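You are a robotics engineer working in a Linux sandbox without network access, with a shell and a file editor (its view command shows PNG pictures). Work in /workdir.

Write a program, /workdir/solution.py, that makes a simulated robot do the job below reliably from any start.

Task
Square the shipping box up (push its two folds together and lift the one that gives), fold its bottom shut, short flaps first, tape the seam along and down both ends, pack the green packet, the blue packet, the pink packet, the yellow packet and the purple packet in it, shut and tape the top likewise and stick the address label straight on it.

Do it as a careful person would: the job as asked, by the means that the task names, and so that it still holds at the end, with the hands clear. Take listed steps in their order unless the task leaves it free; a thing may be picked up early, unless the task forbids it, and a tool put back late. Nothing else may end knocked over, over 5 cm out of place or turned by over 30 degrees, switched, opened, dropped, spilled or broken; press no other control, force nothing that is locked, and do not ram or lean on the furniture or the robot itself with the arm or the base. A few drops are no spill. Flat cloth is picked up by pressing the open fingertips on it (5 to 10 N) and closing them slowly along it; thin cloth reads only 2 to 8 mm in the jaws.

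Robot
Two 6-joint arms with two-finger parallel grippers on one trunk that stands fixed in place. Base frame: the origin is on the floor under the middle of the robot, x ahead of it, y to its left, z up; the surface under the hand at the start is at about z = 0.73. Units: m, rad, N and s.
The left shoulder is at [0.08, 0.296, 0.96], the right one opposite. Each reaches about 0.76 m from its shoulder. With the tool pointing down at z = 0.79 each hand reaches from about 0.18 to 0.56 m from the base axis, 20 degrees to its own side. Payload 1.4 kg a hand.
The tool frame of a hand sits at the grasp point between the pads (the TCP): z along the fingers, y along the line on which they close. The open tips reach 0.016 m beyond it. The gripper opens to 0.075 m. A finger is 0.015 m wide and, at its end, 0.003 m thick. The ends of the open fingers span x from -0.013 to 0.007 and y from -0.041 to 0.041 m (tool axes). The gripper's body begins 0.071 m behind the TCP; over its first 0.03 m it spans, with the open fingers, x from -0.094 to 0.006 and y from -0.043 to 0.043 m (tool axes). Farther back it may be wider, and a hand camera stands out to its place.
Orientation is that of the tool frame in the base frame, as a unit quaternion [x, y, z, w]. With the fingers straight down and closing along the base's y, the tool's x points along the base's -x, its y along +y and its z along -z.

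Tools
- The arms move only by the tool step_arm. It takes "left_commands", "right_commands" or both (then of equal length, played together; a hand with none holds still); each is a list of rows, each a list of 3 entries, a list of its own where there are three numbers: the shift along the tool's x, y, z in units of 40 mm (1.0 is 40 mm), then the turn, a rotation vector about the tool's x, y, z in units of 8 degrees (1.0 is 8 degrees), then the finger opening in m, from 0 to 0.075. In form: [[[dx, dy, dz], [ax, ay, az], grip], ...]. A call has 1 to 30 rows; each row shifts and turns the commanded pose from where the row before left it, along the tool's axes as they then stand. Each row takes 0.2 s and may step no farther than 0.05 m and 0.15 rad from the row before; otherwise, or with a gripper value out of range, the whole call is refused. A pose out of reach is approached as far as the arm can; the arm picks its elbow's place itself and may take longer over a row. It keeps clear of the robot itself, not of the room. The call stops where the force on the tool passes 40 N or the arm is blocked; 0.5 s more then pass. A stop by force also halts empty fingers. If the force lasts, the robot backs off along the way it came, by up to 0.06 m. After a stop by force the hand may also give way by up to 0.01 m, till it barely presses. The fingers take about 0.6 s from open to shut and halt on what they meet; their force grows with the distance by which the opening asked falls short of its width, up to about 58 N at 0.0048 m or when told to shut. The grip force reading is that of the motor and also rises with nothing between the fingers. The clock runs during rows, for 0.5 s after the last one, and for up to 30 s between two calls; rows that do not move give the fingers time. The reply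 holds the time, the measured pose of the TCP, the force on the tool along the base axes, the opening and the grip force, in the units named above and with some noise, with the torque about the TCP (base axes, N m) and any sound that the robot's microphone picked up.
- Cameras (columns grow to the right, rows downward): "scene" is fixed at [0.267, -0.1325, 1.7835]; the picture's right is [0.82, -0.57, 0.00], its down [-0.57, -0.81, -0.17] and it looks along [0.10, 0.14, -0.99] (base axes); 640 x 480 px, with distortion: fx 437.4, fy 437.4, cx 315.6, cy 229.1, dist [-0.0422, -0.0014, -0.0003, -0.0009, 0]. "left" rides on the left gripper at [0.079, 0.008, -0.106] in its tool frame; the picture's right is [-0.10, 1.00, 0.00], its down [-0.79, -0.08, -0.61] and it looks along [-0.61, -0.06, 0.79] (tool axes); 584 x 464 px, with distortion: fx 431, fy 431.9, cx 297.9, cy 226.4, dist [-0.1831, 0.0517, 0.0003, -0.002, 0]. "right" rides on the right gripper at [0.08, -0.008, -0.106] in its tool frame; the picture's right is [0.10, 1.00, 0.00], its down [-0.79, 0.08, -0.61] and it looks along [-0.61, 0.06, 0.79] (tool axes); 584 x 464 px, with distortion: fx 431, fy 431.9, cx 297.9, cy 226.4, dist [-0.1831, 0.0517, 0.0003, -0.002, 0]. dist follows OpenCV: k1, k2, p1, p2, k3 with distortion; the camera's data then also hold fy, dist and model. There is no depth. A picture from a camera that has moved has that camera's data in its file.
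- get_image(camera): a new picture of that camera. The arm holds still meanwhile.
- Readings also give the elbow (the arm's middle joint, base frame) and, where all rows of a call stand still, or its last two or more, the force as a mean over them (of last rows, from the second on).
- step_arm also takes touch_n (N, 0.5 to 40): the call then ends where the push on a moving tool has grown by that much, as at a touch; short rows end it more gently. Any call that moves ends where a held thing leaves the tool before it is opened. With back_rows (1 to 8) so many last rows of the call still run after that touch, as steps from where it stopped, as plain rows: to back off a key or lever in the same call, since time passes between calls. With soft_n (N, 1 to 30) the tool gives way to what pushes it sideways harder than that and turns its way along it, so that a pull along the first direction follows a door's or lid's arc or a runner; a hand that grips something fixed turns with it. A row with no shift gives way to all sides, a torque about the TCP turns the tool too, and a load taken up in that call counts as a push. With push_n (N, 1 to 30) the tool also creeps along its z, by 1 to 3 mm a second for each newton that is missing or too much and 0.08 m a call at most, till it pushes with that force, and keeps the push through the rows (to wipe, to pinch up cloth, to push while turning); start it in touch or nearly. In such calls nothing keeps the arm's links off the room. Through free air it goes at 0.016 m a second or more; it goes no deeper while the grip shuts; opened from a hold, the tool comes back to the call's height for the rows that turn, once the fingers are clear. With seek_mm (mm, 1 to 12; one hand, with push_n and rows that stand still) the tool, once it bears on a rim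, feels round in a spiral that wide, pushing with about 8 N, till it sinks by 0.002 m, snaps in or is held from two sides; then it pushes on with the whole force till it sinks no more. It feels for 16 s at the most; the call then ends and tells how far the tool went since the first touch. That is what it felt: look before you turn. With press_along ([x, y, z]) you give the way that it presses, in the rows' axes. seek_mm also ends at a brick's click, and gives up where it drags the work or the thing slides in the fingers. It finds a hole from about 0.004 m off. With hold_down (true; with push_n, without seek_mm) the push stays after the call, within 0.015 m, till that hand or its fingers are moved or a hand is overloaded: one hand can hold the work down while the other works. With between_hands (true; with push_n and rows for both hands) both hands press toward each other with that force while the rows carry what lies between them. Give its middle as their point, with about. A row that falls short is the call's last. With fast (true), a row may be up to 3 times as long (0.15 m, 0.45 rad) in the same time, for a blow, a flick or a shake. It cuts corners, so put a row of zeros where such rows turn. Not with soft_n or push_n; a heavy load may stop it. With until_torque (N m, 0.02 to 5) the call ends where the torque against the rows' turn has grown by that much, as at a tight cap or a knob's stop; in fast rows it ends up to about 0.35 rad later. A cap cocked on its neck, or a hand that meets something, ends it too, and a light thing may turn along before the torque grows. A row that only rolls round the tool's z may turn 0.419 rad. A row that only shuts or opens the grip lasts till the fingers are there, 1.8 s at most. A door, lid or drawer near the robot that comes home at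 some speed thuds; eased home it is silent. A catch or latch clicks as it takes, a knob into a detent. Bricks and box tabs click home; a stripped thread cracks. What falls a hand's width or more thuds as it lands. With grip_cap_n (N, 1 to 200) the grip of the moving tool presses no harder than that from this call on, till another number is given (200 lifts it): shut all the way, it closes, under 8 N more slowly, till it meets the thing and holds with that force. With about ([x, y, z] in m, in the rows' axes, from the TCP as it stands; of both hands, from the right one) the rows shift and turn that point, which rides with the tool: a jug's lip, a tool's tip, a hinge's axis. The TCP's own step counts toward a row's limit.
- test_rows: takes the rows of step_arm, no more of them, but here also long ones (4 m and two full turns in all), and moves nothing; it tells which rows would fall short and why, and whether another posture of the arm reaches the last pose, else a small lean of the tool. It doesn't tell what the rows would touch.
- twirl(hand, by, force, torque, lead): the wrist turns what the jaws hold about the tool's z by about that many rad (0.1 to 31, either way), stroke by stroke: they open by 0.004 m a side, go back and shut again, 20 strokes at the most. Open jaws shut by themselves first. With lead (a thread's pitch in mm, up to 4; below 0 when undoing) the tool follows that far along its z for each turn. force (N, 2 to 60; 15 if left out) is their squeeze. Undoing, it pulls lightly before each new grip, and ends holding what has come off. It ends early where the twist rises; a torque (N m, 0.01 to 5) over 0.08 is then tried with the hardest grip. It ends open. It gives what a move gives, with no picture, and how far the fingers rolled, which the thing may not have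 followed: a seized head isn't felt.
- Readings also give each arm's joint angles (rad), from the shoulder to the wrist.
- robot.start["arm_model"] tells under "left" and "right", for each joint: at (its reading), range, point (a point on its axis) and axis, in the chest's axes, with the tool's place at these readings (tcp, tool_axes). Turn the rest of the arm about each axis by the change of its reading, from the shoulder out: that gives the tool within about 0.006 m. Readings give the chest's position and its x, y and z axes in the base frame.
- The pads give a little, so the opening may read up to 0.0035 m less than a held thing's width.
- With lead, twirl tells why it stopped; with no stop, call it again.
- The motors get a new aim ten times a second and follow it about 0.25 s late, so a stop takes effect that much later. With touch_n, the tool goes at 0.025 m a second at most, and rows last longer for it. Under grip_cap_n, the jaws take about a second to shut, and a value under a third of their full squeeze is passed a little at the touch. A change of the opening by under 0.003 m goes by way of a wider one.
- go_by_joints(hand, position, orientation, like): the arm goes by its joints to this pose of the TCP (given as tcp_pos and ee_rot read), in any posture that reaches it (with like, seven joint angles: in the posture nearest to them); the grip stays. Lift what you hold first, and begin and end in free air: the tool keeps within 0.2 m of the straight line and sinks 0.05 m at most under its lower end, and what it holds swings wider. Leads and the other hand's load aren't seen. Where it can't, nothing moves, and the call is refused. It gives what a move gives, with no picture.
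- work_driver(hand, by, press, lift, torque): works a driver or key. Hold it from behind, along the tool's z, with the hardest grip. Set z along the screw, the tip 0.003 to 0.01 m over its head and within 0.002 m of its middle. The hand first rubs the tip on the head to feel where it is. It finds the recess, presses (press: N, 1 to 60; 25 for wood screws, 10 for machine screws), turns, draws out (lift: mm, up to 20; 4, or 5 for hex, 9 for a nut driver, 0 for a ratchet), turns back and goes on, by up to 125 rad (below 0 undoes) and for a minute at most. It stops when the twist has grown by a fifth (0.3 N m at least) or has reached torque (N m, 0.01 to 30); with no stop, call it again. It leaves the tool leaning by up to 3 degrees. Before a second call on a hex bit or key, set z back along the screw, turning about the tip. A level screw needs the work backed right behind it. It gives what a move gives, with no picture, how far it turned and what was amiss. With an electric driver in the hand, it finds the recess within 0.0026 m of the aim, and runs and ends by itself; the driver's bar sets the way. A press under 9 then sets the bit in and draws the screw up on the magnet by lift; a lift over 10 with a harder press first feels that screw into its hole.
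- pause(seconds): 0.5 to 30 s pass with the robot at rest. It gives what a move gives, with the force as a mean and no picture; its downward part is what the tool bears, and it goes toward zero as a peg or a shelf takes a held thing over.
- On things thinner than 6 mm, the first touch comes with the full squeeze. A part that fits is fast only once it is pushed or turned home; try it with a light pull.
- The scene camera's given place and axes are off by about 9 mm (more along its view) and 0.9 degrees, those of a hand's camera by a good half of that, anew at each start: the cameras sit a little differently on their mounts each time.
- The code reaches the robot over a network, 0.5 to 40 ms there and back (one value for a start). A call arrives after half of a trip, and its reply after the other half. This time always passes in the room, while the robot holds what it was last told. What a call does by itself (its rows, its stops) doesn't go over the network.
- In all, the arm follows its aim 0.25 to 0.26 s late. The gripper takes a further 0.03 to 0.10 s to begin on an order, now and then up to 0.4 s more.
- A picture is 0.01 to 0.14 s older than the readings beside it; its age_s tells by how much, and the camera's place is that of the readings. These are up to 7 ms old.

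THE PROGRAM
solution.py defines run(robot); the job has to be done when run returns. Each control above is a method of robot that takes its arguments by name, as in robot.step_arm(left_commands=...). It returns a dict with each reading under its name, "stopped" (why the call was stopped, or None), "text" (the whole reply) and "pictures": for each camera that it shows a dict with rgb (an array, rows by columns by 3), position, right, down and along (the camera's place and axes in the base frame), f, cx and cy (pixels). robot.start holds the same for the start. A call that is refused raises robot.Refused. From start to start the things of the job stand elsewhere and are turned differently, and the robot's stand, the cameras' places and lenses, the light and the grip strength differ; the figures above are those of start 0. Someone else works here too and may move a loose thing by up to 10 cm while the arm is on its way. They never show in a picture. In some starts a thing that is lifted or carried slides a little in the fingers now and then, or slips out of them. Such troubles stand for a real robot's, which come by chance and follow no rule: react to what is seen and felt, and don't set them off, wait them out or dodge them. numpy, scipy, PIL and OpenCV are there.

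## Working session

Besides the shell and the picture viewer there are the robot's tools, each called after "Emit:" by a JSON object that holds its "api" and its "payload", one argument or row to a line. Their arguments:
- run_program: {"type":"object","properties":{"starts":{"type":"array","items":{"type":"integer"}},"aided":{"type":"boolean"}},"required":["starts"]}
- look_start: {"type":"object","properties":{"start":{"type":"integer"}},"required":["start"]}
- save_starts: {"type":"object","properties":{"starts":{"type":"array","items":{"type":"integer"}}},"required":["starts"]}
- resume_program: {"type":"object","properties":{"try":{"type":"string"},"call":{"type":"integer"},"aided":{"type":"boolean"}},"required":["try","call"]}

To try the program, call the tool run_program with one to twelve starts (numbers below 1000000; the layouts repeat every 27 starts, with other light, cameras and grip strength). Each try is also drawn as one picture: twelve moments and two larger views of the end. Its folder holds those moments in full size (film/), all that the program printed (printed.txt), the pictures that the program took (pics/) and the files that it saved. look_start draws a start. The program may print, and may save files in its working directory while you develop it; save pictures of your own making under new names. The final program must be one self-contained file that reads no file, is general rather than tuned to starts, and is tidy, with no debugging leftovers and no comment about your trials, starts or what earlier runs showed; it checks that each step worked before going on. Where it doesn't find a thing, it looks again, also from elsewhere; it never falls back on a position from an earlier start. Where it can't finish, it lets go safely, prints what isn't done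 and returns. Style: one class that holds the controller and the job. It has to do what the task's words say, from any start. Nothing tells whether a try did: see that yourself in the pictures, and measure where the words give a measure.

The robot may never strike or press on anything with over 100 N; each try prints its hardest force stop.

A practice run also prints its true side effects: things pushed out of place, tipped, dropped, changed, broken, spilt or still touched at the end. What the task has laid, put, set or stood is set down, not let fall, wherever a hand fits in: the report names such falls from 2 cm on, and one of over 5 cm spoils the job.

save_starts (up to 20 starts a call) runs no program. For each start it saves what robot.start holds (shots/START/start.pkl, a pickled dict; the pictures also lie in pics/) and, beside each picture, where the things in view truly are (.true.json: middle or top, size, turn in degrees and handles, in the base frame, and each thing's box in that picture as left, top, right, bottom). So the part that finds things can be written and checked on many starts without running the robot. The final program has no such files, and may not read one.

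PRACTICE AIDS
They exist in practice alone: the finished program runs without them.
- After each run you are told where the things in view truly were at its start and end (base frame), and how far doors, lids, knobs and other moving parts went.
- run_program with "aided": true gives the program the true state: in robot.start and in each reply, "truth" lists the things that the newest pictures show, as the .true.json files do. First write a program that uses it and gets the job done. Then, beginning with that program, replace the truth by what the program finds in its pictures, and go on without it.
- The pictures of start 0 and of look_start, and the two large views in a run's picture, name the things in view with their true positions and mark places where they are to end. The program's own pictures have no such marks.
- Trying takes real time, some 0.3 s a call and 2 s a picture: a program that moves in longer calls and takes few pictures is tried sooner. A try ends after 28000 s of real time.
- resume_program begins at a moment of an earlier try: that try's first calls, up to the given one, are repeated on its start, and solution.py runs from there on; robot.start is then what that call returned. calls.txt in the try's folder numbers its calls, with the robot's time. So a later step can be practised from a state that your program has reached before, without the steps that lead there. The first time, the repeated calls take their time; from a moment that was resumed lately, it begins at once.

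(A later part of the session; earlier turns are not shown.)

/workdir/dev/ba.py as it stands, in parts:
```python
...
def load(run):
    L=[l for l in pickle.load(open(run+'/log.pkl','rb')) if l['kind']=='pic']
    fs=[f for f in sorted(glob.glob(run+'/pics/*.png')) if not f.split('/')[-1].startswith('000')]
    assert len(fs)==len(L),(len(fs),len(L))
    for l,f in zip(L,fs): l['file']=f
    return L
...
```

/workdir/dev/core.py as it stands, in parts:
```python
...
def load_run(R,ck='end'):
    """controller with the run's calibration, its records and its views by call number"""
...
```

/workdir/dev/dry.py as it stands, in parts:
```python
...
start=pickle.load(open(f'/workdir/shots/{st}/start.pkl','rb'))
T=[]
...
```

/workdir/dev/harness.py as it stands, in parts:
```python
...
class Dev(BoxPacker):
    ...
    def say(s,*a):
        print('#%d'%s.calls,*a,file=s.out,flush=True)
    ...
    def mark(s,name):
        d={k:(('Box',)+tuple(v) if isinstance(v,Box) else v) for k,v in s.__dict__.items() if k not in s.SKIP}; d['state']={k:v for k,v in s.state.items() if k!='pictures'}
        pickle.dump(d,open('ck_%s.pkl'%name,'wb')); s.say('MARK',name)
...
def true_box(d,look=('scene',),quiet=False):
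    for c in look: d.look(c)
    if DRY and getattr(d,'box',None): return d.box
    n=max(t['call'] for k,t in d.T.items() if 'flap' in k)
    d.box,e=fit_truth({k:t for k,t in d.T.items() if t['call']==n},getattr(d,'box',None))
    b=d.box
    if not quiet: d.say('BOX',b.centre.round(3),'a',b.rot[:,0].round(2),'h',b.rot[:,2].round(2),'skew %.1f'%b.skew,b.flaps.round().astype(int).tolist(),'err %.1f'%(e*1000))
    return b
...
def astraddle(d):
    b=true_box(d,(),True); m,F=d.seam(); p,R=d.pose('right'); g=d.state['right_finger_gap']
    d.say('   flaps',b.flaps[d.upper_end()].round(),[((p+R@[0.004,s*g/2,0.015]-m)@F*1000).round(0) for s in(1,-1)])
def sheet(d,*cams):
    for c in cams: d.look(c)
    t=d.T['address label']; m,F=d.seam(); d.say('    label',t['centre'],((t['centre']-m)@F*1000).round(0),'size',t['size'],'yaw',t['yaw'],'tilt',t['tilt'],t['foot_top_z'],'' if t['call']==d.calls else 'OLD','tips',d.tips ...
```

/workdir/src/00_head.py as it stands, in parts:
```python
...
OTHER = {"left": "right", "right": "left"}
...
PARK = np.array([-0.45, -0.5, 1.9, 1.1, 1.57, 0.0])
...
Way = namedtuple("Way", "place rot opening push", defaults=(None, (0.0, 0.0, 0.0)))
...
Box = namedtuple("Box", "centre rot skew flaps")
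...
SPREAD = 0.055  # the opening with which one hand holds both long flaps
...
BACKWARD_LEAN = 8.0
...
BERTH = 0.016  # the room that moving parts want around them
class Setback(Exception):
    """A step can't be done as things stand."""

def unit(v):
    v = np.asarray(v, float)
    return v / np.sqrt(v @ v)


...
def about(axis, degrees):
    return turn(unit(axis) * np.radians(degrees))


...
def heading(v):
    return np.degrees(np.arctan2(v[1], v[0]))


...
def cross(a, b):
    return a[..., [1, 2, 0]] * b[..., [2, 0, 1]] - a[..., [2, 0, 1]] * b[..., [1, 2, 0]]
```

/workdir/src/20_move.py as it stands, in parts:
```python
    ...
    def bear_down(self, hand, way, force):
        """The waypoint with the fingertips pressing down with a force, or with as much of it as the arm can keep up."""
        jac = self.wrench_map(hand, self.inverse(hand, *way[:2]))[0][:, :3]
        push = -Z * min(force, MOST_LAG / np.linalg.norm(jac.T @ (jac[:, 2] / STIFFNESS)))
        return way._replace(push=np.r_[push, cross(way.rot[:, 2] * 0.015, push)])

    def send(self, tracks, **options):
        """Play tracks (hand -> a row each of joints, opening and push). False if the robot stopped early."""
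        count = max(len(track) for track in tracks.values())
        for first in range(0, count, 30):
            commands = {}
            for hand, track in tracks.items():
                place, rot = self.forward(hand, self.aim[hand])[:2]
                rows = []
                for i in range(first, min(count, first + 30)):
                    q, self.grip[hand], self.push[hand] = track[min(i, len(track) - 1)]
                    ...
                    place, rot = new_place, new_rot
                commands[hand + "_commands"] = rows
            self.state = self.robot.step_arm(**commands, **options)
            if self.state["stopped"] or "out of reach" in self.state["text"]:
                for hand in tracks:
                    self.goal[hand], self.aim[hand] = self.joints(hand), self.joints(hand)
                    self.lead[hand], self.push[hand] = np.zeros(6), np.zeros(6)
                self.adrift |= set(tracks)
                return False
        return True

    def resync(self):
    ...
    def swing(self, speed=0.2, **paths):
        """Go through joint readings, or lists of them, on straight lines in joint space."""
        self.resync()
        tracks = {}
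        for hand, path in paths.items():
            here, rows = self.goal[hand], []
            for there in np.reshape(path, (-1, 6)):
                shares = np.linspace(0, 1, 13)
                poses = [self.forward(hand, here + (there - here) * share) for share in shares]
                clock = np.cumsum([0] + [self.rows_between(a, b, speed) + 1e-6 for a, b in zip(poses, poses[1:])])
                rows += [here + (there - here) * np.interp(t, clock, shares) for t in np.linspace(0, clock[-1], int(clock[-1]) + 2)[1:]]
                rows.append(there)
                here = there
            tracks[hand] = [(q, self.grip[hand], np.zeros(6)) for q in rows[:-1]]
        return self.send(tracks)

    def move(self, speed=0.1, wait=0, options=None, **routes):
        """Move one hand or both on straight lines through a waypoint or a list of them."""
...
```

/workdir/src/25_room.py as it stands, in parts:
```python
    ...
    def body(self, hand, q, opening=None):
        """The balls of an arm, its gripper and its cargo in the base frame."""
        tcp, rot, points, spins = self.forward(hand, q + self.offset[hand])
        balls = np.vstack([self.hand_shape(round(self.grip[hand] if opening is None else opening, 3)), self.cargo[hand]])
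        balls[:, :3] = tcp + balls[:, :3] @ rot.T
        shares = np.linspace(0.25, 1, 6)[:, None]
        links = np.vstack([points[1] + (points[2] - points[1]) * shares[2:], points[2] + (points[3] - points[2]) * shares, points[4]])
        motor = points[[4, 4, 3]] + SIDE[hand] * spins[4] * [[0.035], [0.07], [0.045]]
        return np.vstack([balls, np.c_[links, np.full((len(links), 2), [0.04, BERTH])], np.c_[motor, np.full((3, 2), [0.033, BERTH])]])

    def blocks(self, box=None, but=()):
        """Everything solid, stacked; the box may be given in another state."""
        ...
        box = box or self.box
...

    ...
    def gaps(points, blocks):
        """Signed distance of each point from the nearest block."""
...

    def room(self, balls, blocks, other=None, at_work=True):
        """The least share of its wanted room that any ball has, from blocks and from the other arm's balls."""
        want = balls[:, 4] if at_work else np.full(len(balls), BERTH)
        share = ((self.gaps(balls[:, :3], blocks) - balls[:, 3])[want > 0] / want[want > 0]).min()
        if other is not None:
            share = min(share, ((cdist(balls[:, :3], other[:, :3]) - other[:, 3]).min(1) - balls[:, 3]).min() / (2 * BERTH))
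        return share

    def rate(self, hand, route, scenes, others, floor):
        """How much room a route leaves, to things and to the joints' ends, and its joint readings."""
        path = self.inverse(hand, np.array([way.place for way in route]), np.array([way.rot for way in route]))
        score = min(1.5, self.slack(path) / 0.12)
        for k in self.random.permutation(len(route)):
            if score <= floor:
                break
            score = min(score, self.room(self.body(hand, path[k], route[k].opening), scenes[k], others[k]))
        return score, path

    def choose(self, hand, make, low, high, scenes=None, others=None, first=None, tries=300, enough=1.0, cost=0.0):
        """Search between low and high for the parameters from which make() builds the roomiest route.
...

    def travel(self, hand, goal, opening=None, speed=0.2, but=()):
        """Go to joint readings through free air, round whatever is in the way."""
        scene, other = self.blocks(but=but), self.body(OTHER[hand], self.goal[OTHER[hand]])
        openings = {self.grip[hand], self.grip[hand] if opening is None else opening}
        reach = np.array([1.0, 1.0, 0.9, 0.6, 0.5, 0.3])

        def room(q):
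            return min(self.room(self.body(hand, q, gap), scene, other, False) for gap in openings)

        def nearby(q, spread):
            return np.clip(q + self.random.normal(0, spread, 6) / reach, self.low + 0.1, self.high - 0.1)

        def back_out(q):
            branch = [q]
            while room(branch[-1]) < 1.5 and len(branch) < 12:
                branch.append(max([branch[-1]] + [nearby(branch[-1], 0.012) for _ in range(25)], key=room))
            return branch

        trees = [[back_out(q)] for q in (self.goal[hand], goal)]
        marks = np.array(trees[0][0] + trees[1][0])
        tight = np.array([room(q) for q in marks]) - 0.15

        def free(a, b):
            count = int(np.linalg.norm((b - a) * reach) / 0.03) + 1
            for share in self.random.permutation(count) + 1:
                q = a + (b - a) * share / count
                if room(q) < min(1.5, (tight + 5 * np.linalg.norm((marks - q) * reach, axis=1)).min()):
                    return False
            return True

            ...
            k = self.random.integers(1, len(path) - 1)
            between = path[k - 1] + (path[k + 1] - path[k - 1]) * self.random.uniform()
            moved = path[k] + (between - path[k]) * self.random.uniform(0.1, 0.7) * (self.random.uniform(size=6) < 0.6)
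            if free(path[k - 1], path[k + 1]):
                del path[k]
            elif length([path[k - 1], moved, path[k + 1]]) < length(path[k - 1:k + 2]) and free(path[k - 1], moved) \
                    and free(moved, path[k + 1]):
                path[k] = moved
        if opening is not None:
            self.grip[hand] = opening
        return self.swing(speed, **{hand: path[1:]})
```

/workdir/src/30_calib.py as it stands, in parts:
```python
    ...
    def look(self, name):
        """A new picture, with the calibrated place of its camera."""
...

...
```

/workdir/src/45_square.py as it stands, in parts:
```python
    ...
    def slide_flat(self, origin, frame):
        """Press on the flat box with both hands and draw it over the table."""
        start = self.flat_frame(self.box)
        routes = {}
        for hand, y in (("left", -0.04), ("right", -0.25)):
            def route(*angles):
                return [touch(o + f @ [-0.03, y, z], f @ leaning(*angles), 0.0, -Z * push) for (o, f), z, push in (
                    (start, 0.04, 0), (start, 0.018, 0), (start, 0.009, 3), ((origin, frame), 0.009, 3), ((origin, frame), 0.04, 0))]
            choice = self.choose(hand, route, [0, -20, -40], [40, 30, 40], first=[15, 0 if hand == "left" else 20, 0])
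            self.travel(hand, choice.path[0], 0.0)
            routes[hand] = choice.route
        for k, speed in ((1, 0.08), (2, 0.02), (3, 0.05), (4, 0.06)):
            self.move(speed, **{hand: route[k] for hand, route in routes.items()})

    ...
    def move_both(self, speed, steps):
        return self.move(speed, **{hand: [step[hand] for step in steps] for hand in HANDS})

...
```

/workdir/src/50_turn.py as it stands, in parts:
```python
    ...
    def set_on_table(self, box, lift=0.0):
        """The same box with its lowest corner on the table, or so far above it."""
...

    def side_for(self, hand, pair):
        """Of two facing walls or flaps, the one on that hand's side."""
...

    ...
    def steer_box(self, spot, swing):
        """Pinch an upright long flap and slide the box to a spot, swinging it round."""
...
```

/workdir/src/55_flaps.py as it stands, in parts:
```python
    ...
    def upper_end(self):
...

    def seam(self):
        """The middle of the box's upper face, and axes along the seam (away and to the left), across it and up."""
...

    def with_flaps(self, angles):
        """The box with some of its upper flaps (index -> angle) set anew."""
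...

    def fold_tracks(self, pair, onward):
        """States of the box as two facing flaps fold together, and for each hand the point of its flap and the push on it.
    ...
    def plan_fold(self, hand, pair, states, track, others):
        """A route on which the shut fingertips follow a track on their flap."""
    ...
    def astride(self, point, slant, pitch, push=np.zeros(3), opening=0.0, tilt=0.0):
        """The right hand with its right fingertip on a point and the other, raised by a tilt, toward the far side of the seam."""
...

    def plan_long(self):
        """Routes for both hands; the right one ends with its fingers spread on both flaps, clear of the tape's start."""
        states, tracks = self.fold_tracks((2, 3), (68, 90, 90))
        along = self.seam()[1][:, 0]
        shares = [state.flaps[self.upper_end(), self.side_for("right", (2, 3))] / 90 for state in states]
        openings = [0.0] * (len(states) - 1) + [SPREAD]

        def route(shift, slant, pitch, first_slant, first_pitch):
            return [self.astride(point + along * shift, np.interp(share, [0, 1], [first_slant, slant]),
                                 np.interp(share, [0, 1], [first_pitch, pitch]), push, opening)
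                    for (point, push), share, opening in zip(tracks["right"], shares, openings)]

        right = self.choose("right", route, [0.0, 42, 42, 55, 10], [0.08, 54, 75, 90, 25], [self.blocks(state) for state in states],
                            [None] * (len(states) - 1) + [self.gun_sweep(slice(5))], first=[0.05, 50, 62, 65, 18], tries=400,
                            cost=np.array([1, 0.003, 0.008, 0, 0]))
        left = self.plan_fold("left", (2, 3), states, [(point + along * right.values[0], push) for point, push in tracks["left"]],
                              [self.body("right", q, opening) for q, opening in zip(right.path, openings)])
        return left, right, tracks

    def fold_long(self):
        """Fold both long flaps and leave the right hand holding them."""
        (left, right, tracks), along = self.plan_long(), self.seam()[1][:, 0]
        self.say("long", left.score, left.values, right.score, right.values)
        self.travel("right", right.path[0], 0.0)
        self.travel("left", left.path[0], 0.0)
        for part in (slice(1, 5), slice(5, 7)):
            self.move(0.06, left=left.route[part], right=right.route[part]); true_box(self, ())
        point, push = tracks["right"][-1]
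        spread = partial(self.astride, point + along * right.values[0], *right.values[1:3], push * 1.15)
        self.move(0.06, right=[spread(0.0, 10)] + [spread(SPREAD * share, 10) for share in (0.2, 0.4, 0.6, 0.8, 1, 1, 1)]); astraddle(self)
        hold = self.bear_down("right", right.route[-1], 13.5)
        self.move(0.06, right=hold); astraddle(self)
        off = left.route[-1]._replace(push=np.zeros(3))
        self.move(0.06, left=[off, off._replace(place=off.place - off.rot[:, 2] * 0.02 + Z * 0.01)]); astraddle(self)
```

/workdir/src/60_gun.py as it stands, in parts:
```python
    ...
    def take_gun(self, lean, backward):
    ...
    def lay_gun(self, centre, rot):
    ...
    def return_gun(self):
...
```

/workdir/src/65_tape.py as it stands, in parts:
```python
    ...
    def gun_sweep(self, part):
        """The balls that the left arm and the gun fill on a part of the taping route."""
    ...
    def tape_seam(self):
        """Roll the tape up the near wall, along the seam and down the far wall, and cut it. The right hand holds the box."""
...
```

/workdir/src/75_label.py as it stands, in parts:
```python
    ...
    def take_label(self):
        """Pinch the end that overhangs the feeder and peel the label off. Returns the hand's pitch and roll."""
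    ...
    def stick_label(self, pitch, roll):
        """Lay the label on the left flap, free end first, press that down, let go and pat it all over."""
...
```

View /workdir/v/a.png

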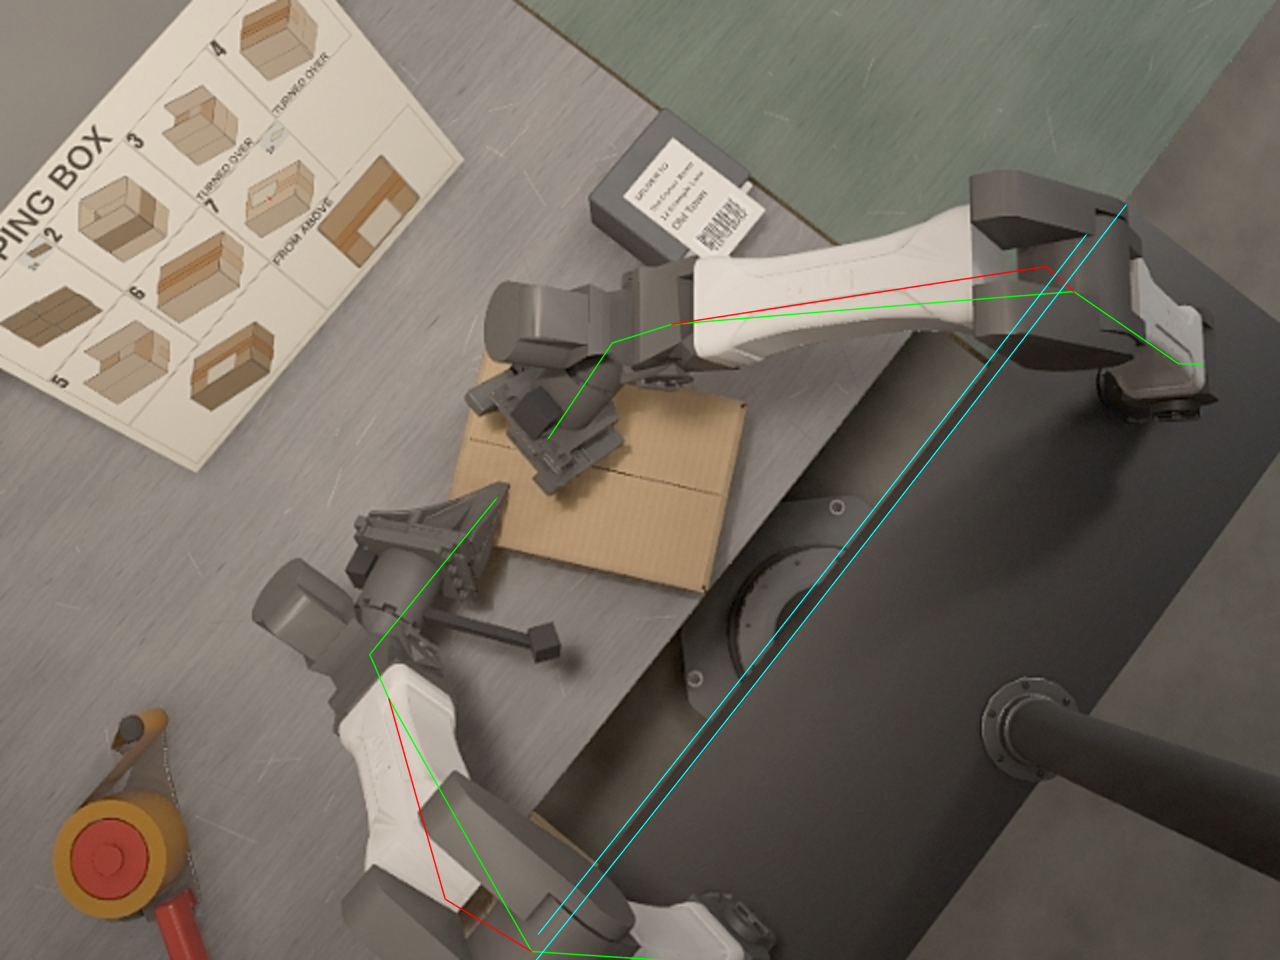

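```bash
cd /workdir; python3 - <<'E'
s=open('src/25_room.py').read()
s=s.replace('''        shares = np.linspace(0.25, 1, 6)[:, None]
        links = np.vstack([points[1] + (points[2] - points[1]) * shares[2:], points[2] + (points[3] - points[2]) * shares, points[4]])
''','''        shares, fore = np.linspace(0, 1, 7)[:, None], points[3] - points[2]
        knee = points[2] + 0.057 * fore - 0.231 * cross(spins[2], fore)
        links = np.vstack([points[1] + (points[2] - points[1]) * shares[3:], knee + (points[3] - knee) * shares, points[4],
                           (points[2] + knee) / 2 + spins[2] * [[0.025], [-0.025]]])
''')
a=s.index('    def room(self, balls'); b=s.index('    def rate(')
s=s[:a]+'''    def room(self, balls, blocks, other=None, at_work=True):
        """The least share of its wanted room that any ball has from blocks, and from the other arm's balls."""
        want = balls[:, 4] if at_work else np.full(len(balls), BERTH)
        share = ((self.gaps(balls[:, :3], blocks) - balls[:, 3])[want > 0] / want[want > 0]).min()
        apart = np.inf if other is None else ((cdist(balls[:, :3], other[:, :3]) - other[:, 3]).min(1) - balls[:, 3]).min()
        return np.array([share, apart / (2 * BERTH)])

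'''+s[b:]
s=s.replace("score = min(score, self.room(self.body(hand, path[k], route[k].opening), scenes[k], others[k]))","score = min(score, *self.room(self.body(hand, path[k], route[k].opening), scenes[k], others[k]))")
s=s.replace('''    def travel(self, hand, goal, opening=None, speed=0.2, but=()):
        """Go to joint readings through free air, round whatever is in the way."""
        scene, other = self.blocks(but=but), self.body(OTHER[hand], self.goal[OTHER[hand]])
        openings = {self.grip[hand], self.grip[hand] if opening is None else opening}
''','''    def find_way(self, hand, goal, openings, apart):
        """Joint readings that lead to a goal round whatever is in the way, keeping so much room from the other arm."""
        scene, other = self.blocks(), self.body(OTHER[hand], self.goal[OTHER[hand]])
''')
s=s.replace('''            return min(self.room(self.body(hand, q, gap), scene, other, False) for gap in openings)
''','''            return np.min([self.room(self.body(hand, q, gap), scene, other, False) for gap in openings], 0) / [1.5, apart]
''')
s=s.replace('''            while room(branch[-1]) < 1.5 and len(branch) < 12:
                branch.append(max([branch[-1]] + [nearby(branch[-1], 0.012) for _ in range(25)], key=room))
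''','''            while room(branch[-1]).min() < 1 and len(branch) < 12:
                branch.append(max([branch[-1]] + [nearby(branch[-1], 0.012) for _ in range(25)], key=lambda q: np.minimum(room(q), 1.1).sum()))
''')
s=s.replace("tight = np.array([room(q) for q in marks]) - 0.15","tight = np.array([room(q) for q in marks]) - 0.1")
s=s.replace("if room(q) < min(1.5, (tight + 5 * np.linalg.norm((marks - q) * reach, axis=1)).min()):","if (room(q) < np.minimum(1, (tight + 3.3 * np.linalg.norm((marks - q) * reach, axis=1)[:, None]).min(0))).any():")
s=s.replace('''        if opening is not None:
            self.grip[hand] = opening
        return self.swing(speed, **{hand: path[1:]})
''','''        return path[1:]

    def travel(self, hand, goal, opening=None, speed=0.2):
        """Go to joint readings through free air. If the robot finds the way too near its other arm, take a wider one."""
        opening = self.grip[hand] if opening is None else opening
        if np.abs(goal - self.goal[hand]).max() < 1e-3 and opening == self.grip[hand]:
            return
        for apart in (1.8, 2.6, 3.4):
            path = self.find_way(hand, goal, {self.grip[hand], opening}, apart)
            self.grip[hand] = opening
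            try:
                return self.swing(speed, **{hand: path})
            except OutOfReach:
                continue
        raise Setback("the %s arm can't get there" % hand)

''')
open('src/25_room.py','w').write(s)
s=open('src/00_head.py').read()
s=s.replace('''def unit(v):''','''class OutOfReach(Setback):
    """The robot has ended a move short of its goal without touching anything."""


def unit(v):''',1)
open('src/00_head.py','w').write(s)
s=open('src/20_move.py').read()
s=s.replace('''a row each of joints, opening and push). False if the robot stopped early."""''','''a row each of joints, opening and push)."""''')
s=s.replace('''                return False
        return True
''','''                raise Setback(self.state["stopped"]) if self.state["stopped"] else OutOfReach("a pose is out of reach")
''')
s=s.replace("        return self.send(","        self.send(")
open('src/20_move.py','w').write(s)
s=open('src/45_square.py').read()
s=s.replace("return self.move(speed,","self.move(speed,")
open('src/45_square.py','w').write(s)
E
cat > dev/e20.py <<'E'
def main(d):
    true_box(d); l=d.T['address label']; d.label=(np.array(l['centre']),about(Z,l['yaw']+90))
    d.steer_box(np.array([0.433,0.09]),30-heading(d.seam()[1][:,0])); true_box(d); d.mark('yawed')
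    d.fold_long(); true_box(d); d.mark('long2')
    if DRY: d.box=d.with_flaps({0:90,1:90,2:90,3:90})
    assert d.box.flaps[1,2:].min()>80
    d.take_gun(BACKWARD_LEAN,True); astraddle(d); d.look('left')
    try: d.tape_seam()
    except Setback:
        if not DRY: raise
    d.lay_gun(*d.gun_rest); d.travel('right',PARK); true_box(d); d.mark('taped2')
    d.return_gun(); d.travel('left',PARK); true_box(d); d.mark('back')
    held=d.take_label(); d.mark('peeled')
    d.stick_label(*held); d.travel('left',PARK); sheet(d,'scene')
Dev.SKIP+=('last',)
E
python3 dev/mk.py dev/e20.py runs/048_start9/ck_yawed.pkl; time python3 dev/dry.py 9 resume; cut -c1-170 /tmp/dry/log.txt | head -40
```

```text
resume at call 224
t):
  File "solution.py", line 1397, in run
    try: main(d)
         ~~~~^^^
  File "solution.py", line 1498, in main
    d.fold_long(); true_box(d); d.mark('long2')
    ~~~~~~~~~~~^^
  File "solution.py", line 1003, in fold_long
    self.move(0.06, right=[spread(0.0, 10)] + [spread(SPREAD * share, 10) for share in (0.2, 0.4, 0.6, 0.8, 1, 1, 1)]); astraddle(self)
    ~~~~~~~~~^^^^^^^^^^^^^^^^^^^^^^^^^^^^^^^^^^^^^^^^^^^^^^^^^^^^^^^^^^^^^^^^^^^^^^^^^^^^^^^^^^^^^^^^^^^^^^^^^^^^^^^^^
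  File "solution.py", line 356, in move
    tracks[hand] += [(self.posture(hand, a.place + (b.place - a.place) * share, a.rot @ turn(twist * share)),
                      ~~~~~~~~~~~~^^^^^^^^^^^^^^^^^^^^^^^^^^^^^^^^^^^^^^^^^^^^^^^^^^^^^^^^^^^^^^^^^^^^^^^^^^
  File "solution.py", line 245, in posture
    raise Setback("a pose is out of the %s arm's reach" % hand)
Setback: a pose is out of the right arm's reach

dry: 20 s, 236 calls
#225 steer left 1.0 [0. 0.]
#226 0.9 |l [0.354 0.136 0.959] e[0. 0. 0.] 0.0d F[ 0.  -0.2 -0.1] g40.0/0  
#227 2.2 |l [0.354 0.137 0.914] e[0. 0. 0.] 0.0d F[-0.1 -0.3 -1. ] g40.0/0  
#228 3.5 |l [0.354 0.137 0.914] e[0. 0. 0.] 0.0d F[-0.1 -0.3 -1. ] g3.0/0  
#229 5.0 |l [0.39  0.164 0.914] e[0. 0. 0.] 0.0d F[-0.1  0.1  0.1] g3.0/0  
#230 6.1 |l [0.39  0.164 0.914] e[0. 0. 0.] 0.0d F[-0.1  0.1  0.1] g40.0/0  
#231 7.2 |l [0.39  0.164 0.959] e[0. 0. 0.] 0.0d F[0.1 0.2 1. ] g40.0/0  
#232 MARK yawed
#232 long 0.7714204532312299 [120.1123 -25.9273  45.5235  60.      38.4379 -33.9778  21.8962  17.0937] 0.8168318663109955 [ 0.0795 54.     44.4715 66.2374 24.117 ]
#233 11.3 |r [0.559 0.019 0.91 ] e[0. 0. 0.] 0.0d F[ 0.1  0.3 -0. ] g3.0/0  
#234 14.8 |l [0.435 0.233 0.913] e[0. 0. 0.] 0.0d F[ 0.1 -0.2 -0. ] g3.0/0  
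#235 18.1 |l [0.477 0.171 0.891] e[0. 0. 0.] 0.0d F[ 3.2 -5.8 -2.4] g3.0/0 |r [0.52  0.086 0.891] e[0. 0. 0.] 0.0d F[-3.6  6.3 -2.7] g3.0/0  
#236 20.4 |l [0.49  0.156 0.843] e[0. 0. 0.] 0.0d F[ 0.5 -0.5 -5.6] g3.0/0 |r [0.509 0.105 0.846] e[0. 0. 0.] 0.0d F[-0.4  0.7 -6.6] g3.0/0  
#236 Traceback (most recent call last):
  File "solution.py", line 1397, in run
    try: main(d)
         ~~~~^^^
  File "solution.py", line 1498, in main
    d.fold_long(); true_box(d); d.mark('long2')
    ~~~~~~~~~~~^^
  File "solution.py", line 1003, in fold_long
    self.move(0.06, right=[spread(0.0, 10)] + [spread(SPREAD * share, 10) for share in (0.2, 0.4, 0.6, 0.8, 1, 1, 1)]); astraddle(self)
    ~~~~~~~~~^^^^^^^^^^^^^^^^^^^^^^^^^^^^^^^^^^^^^^^^^^^^^^^^^^^^^^^^^^^^^^^^^^^^^^^^^^^^^^^^^^^^^^^^^^^^^^^^^^^^^^^^^
  File "solution.py", line 356, in move
    tracks[hand] += [(self.posture(hand, a.place + (b.place - a.place) * share, a.rot @ turn(twist * share)),
                      ~~~~~~~~~~~~^^^^^^^^^^^^^^^^^^^^^^^^^^^^^^^^^^^^^^^^^^^^^^^^^^^^^^^^^^^^^^^^^^^^^^^^^^
  File "solution.py", line 245, in posture
    raise Setback("a pose is out of the %s arm's reach" % hand)
Setback: a pose is out of the right arm's reach

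#236 MARK end
real	0m8.221s
user	0m8.163s
sys	0m0.252s
```

```bash
cd /workdir; python3 - <<'E'
s=open('src/55_flaps.py').read()
a=s.index('    def plan_long(self)')
s=s[:a]+'''    def plan_long(self):
        """Routes for both hands; the right one ends with its fingers spread on both flaps, clear of the tape's start.

        Fingertips stick on card, so the hand tilts to lift the one that travels as the fingers spread.
        """
        states, tracks = self.fold_tracks((2, 3), (68, 90, 90, 90, 90))
        along = self.seam()[1][:, 0]
        shares = [state.flaps[self.upper_end(), self.side_for("right", (2, 3))] / 90 for state in states]
        openings, tilts = [0.0] * (len(states) - 2) + [SPREAD] * 2, [0] * (len(states) - 3) + [10, 10, 0]

        def route(shift, slant, pitch, first_slant, first_pitch):
            return [self.astride(point + along * shift, np.interp(share, [0, 1], [first_slant, slant]),
                                 np.interp(share, [0, 1], [first_pitch, pitch]), push * (1 + 0.015 * tilt), opening, tilt)
                    for (point, push), share, opening, tilt in zip(tracks["right"], shares, openings, tilts)]

        right = self.choose("right", route, [0.0, 42, 42, 55, 10], [0.08, 54, 75, 90, 25], [self.blocks(state) for state in states],
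                            [None] * (len(states) - 1) + [self.gun_sweep(slice(5))], first=[0.05, 50, 62, 65, 18], tries=400,
                            cost=np.array([1, 0.003, 0.008, 0, 0]))
        left = self.plan_fold("left", (2, 3), states, [(point + along * right.values[0], push) for point, push in tracks["left"]],
                              [self.body("right", q, opening) for q, opening in zip(right.path, openings)])
        return left, right

    def fold_long(self):
        """Fold both long flaps and leave the right hand holding them."""
        left, right = self.plan_long()
        self.say("long", left.score, left.values, right.score, right.values)
        self.travel("right", right.path[0], 0.0)
        self.travel("left", left.path[0], 0.0)
        for part in (slice(1, 5), slice(5, 7)):
            self.move(0.06, left=left.route[part], right=right.route[part]); true_box(self, ())
        shut, spread = right.route[7:9]
        self.move(0.06, right=[Way(*(a + (b - a) * share for a, b in zip(shut, spread))) for share in np.minimum(np.arange(8) / 5, 1)]); astraddle(self)
        self.move(0.06, right=self.bear_down("right", right.route[-1], 13.5)); astraddle(self)
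        off = left.route[-1]._replace(push=np.zeros(3))
        self.move(0.06, left=[off, off._replace(place=off.place - off.rot[:, 2] * 0.02 + Z * 0.01)]); astraddle(self)
'''
open('src/55_flaps.py','w').write(s)
E
python3 dev/mk.py dev/e20.py runs/048_start9/ck_yawed.pkl; time python3 dev/dry.py 9 resume; cut -c1-170 /tmp/dry/log.txt | grep -v "^#[0-9]* [0-9.]* |" | head -40; cat > /tmp/a.py <<'E'
import sys,time; sys.path.insert(0,'dev')
from core import *
b,rec,V=load_run('runs/049_start9')
box0=Box(*b.box[1:]); b.say=lambda *a:None; b.things={}; b.packed={}
b.load['left']=None; b.cargo['left']=np.zeros((0,5))
b.plan_fold=lambda *a:None
for phi in eval(sys.argv[1]):
    for y in (0.06,0.09,0.12,0.15):
        o=[]
        for x in (0.42,0.43,0.44):
            fl=np.full((2,4),90.); fl[1,2:]=0
            b.box=b.set_on_table(Box(np.array([x,y,0]),about(Z,phi),90,fl))
            l,r=b.plan_long()
            o.append('R%5.2f %s F%.1f|'%(r.score,(r.values[:3]*[1000,1,1]).round(),np.linalg.norm(b.bear_down('right',r.route[-1],20).push[:3])))
        print(phi,y,' '.join(o),flush=True)
E
python3 /tmp/a.py 28,32
```

```text
resume at call 224
dry: 135 s, 312 calls
#225 steer left 1.0 [0. 0.]
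#232 MARK yawed
#232 long 0.7783242921502656 [105.     -11.0935  52.8869  60.      -3.093    7.1668  21.7959  28.9922] 0.7849063383363162 [ 0.08   52.2648 42.9836 55.     12.4105]
#237    flaps [90. 92.  1. -1.] [array([35., 16.,  8.]), array([ 78., -18.,  -2.])]
#238    flaps [90. 92.  1. -1.] [array([35., 16., -2.]), array([ 78., -18.,  -2.])]
#239    flaps [90. 92.  1. -1.] [array([35., 16., -2.]), array([ 78., -18.,  -2.])]
#240 MARK long2
#244    flaps [90. 90. 90. 90.] [array([35., 16., -2.]), array([ 78., -18.,  -2.])]
#245 hold 0.9833065467094756 [ 0.0251 62.2569 30.5318]
#248    roller [-135.7    0.   -55.1] force [ 4.9 -1.2 -1.3] tilt -0
#249    roller [-135.7    0.     7.9] force [2.4 0.8 0.9] tilt -0
#258 MARK taped2
#270 MARK back
#270 label -90 0.9991831969306549 [39.9183]
#273     label [0.48, -0.2, 0.805] [-104. -275.  -30.] size [0.076, 0.114, 0.0] yaw -90.0 tilt 0 [0.804, 0.806] OLD tips [ 0.45  -0.2    0.802]
#275     label [0.48, -0.2, 0.805] [-104. -275.  -30.] size [0.076, 0.114, 0.0] yaw -90.0 tilt 0 [0.804, 0.806] OLD tips [ 0.443 -0.2    0.809]
#277     label [0.48, -0.2, 0.805] [-104. -275.  -30.] size [0.076, 0.114, 0.0] yaw -90.0 tilt 0 [0.804, 0.806] OLD tips [ 0.437 -0.2    0.803]
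#279     label [0.48, -0.2, 0.805] [-104. -275.  -30.] size [0.076, 0.114, 0.0] yaw -90.0 tilt 0 [0.804, 0.806] OLD tips [ 0.458 -0.2    0.875]
#282     label [0.48, -0.2, 0.805] [-104. -275.  -30.] size [0.076, 0.114, 0.0] yaw -90.0 tilt 0 [0.804, 0.806] OLD tips [ 0.458 -0.2    0.935]
#282 MARK peeled
#285     label [0.48, -0.2, 0.805] [-104. -275.  -30.] size [0.076, 0.114, 0.0] yaw -90.0 tilt 0 [0.804, 0.806] OLD tips [0.413 0.126 0.956]
#287     label [0.48, -0.2, 0.805] [-104. -275.  -30.] size [0.076, 0.114, 0.0] yaw -90.0 tilt 0 [0.804, 0.806] OLD tips [0.413 0.126 0.916]
#289     label [0.48, -0.2, 0.805] [-104. -275.  -30.] size [0.076, 0.114, 0.0] yaw -90.0 tilt 0 [0.804, 0.806] OLD tips [0.396 0.116 0.898]
#291     label [0.48, -0.2, 0.805] [-104. -275.  -30.] size [0.076, 0.114, 0.0] yaw -90.0 tilt 0 [0.804, 0.806] OLD tips [0.381 0.107 0.868]
#293     label [0.48, -0.2, 0.805] [-104. -275.  -30.] size [0.076, 0.114, 0.0] yaw -90.0 tilt 0 [0.804, 0.806] OLD tips [0.376 0.105 0.84 ]
#293 pat 1.0 [-26.2469 -16.8118  10.4601]
#295     label [0.48, -0.2, 0.805] [-104. -275.  -30.] size [0.076, 0.114, 0.0] yaw -90.0 tilt 0 [0.804, 0.806] OLD tips [0.376 0.105 0.84 ]
#298     label [0.48, -0.2, 0.805] [-104. -275.  -30.] size [0.076, 0.114, 0.0] yaw -90.0 tilt 0 [0.804, 0.806] OLD tips [0.376 0.105 0.84 ]
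#300     label [0.48, -0.2, 0.805] [-104. -275.  -30.] size [0.076, 0.114, 0.0] yaw -90.0 tilt 0 [0.804, 0.806] OLD tips [0.381 0.107 0.846]
#302     label [0.48, -0.2, 0.805] [-104. -275.  -30.] size [0.076, 0.114, 0.0] yaw -90.0 tilt 0 [0.804, 0.806] OLD tips [0.35 0.09 0.85]
#304     label [0.48, -0.2, 0.805] [-104. -275.  -30.] size [0.076, 0.114, 0.0] yaw -90.0 tilt 0 [0.804, 0.806] OLD tips [0.337 0.082 0.896]
#306     label [0.48, -0.2, 0.805] [-104. -275.  -30.] size [0.076, 0.114, 0.0] yaw -90.0 tilt 0 [0.804, 0.806] OLD tips [ 0.276 -0.405  1.062]
#307     label [0.48, -0.2, 0.805] [-104. -275.  -30.] size [0.076, 0.114, 0.0] yaw -90.0 tilt 0 [0.804, 0.806] OLD tips [ 0.276 -0.405  1.062]
#308     label [0.48, -0.2, 0.805] [-104. -275.  -30.] size [0.076, 0.114, 0.0] yaw -90.0 tilt 0 [0.804, 0.806] OLD tips [ 0.276 -0.405  1.062]
#310     label [0.48, -0.2, 0.805] [-104. -275.  -30.] size [0.076, 0.114, 0.0] yaw -90.0 tilt 0 [0.804, 0.806] OLD tips [ 0.276 -0.405  1.062]
#312     label [0.48, -0.2, 0.805] [-104. -275.  -30.] size [0.076, 0.114, 0.0] yaw -90.0 tilt 0 [0.804, 0.806] OLD tips [ 0.276 -0.405  1.062]
#312 MARK end
28 0.06 R 0.83 [79. 54. 45.] F10.5| R 0.82 [80. 54. 44.] F10.3| R 0.81 [80. 54. 44.] F10.1|
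28 0.09 R 0.84 [79. 53. 47.] F10.1| R 0.82 [80. 53. 45.] F9.7| R 0.79 [80. 52. 43.] F9.4|
28 0.12 R 0.82 [80. 51. 44.] F9.1| R 0.79 [80. 50. 42.] F8.9| R 0.68 [75. 49. 42.] F8.8|
28 0.15 R 0.71 [74. 48. 43.] F8.6| R 0.59 [64. 48. 43.] F8.6| R 0.47 [48. 52. 44.] F9.0|
32 0.06 R 0.75 [80. 54. 42.] F10.4| R 0.72 [80. 54. 42.] F10.3| R 0.69 [78. 54. 42.] F10.3|
32 0.09 R 0.81 [80. 54. 43.] F10.0| R 0.75 [80. 52. 42.] F9.7| R 0.50 [62. 52. 45.] F10.1|
32 0.12 R 0.72 [79. 50. 42.] F9.1| R 0.61 [73. 49. 42.] F9.1| R 0.49 [49. 52. 45.] F9.8|
32 0.15 R 0.57 [68. 48. 42.] F8.7| R 0.47 [61. 48. 42.] F8.7| R 0.39 [46. 51. 42.] F9.0|
real	0m25.687s
user	0m25.130s
sys	0m0.732s
```

Emit:
{"api": "resume_program", "payload": {
  "try": "runs/048_start9",
  "call": 224,
  "aided": true
}}

```text
start 9: the program ran to its end; ended at 722 s after 96 calls; force stops 0; side effects: none; picture: runs/050_start9/film.png
truly, at the start (base frame, m): shipping box middle [0.415, 0.185, 0.732], turned -90.0 degrees; green packet middle [0.61, 0.27, 0.746], turned -87.0 degrees; shipping box inside top [0.37, 0.185, 0.818], turned -90.0 degrees; blue packet middle [0.61, 0.15, 0.745], turned -92.0 degrees; pink packet middle [0.654, 0.033, 0.742], turned -7.0 degrees; yellow packet middle [0.651, -0.132, 0.744], turned -78.0 degrees; purple packet middle [0.391, -0.2, 0.742], turned 75.0 degrees; address label middle [0.48, -0.2, 0.805], turned -90.0 degrees; shipping box back bottom flap middle [0.321, 0.015, 0.742], turned to 0.0 degrees (shut 90.0, open 0.0); shipping box back wall middle [0.415, 0.015, 0.742], turned to 178.0 degrees (shut 90.0, open 0.0); shipping box left bottom flap middle [0.325, 0.22, 0.739], turned to 0.0 degrees (shut 90.0, open 0.0); shipping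 box back top flap middle [0.509, 0.015, 0.742], turned to 0.0 degrees (shut 90.0, open 0.0); label feeder middle [0.506, -0.2, 0.767], turned -90.0 degrees; shipping box front bottom flap middle [0.321, 0.185, 0.732], turned to 0.0 degrees (shut 90.0, open 0.0); shipping box left wall middle [0.415, 0.22, 0.739], turned to 2.0 degrees (shut 90.0, open 0.0); shipping box left top flap middle [0.505, 0.22, 0.739], turned to 0.0 degrees (shut 90.0, open 0.0)
truly, at the end (base frame, m): shipping box middle [0.368, 0.149, 0.782], turned 31.0 degrees; address label middle [0.386, 0.108, 0.836], turned -58.0 degrees; red tape gun middle [0.473, 0.41, 0.759], turned 11.0 degrees; shipping box front top flap middle [0.39, 0.112, 0.833], turned to 90.3 degrees (shut 90.0, open 0.0); shipping box right top flap middle [0.48, 0.116, 0.828], turned to 91.3 degrees (shut 90.0, open 0.0); shipping box left top flap middle [0.345, 0.034, 0.829], turned to 90.3 degrees (shut 90.0, open 0.0); label feeder middle [0.506, -0.2, 0.767], turned -90.0 degrees
truly, parts that move: shipping box back bottom flap turns from 90 (shut) to 0 (open) degrees: 0 at the start, 0 to 90 on the way, 90 at the end; shipping box back wall turns from 90 (shut) to 0 (open) degrees: 178 at the start, 90 to 178 on the way, 90 at the end; shipping box left bottom flap turns from 90 (shut) to 0 (open) degrees: 0 at the start, 0 to 0 on the way, 0 at the end; shipping box back top flap turns from 90 (shut) to 0 (open) degrees: 0 at the start, 0 to 90.3 on the way, 90.2 at the end; shipping box front bottom flap turns from 90 (shut) to 0 (open) degrees: 0 at the start, 0 to 90 on the way, 90 at the end; shipping box left wall turns from 90 (shut) to 0 (open) degrees: 2 at the start, 2 to 90 on the way, 90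 at the end; shipping box left top flap turns from 90 (shut) to 0 (open) degrees: 0 at the start, 0 to 91.2 on the way, 90.3 at the end; shipping box front top flap turns from 90 (shut) to 0 (open) degrees: 0.8 at the start, 0.5 to 90.4 on the way, 90.3 at the end
```

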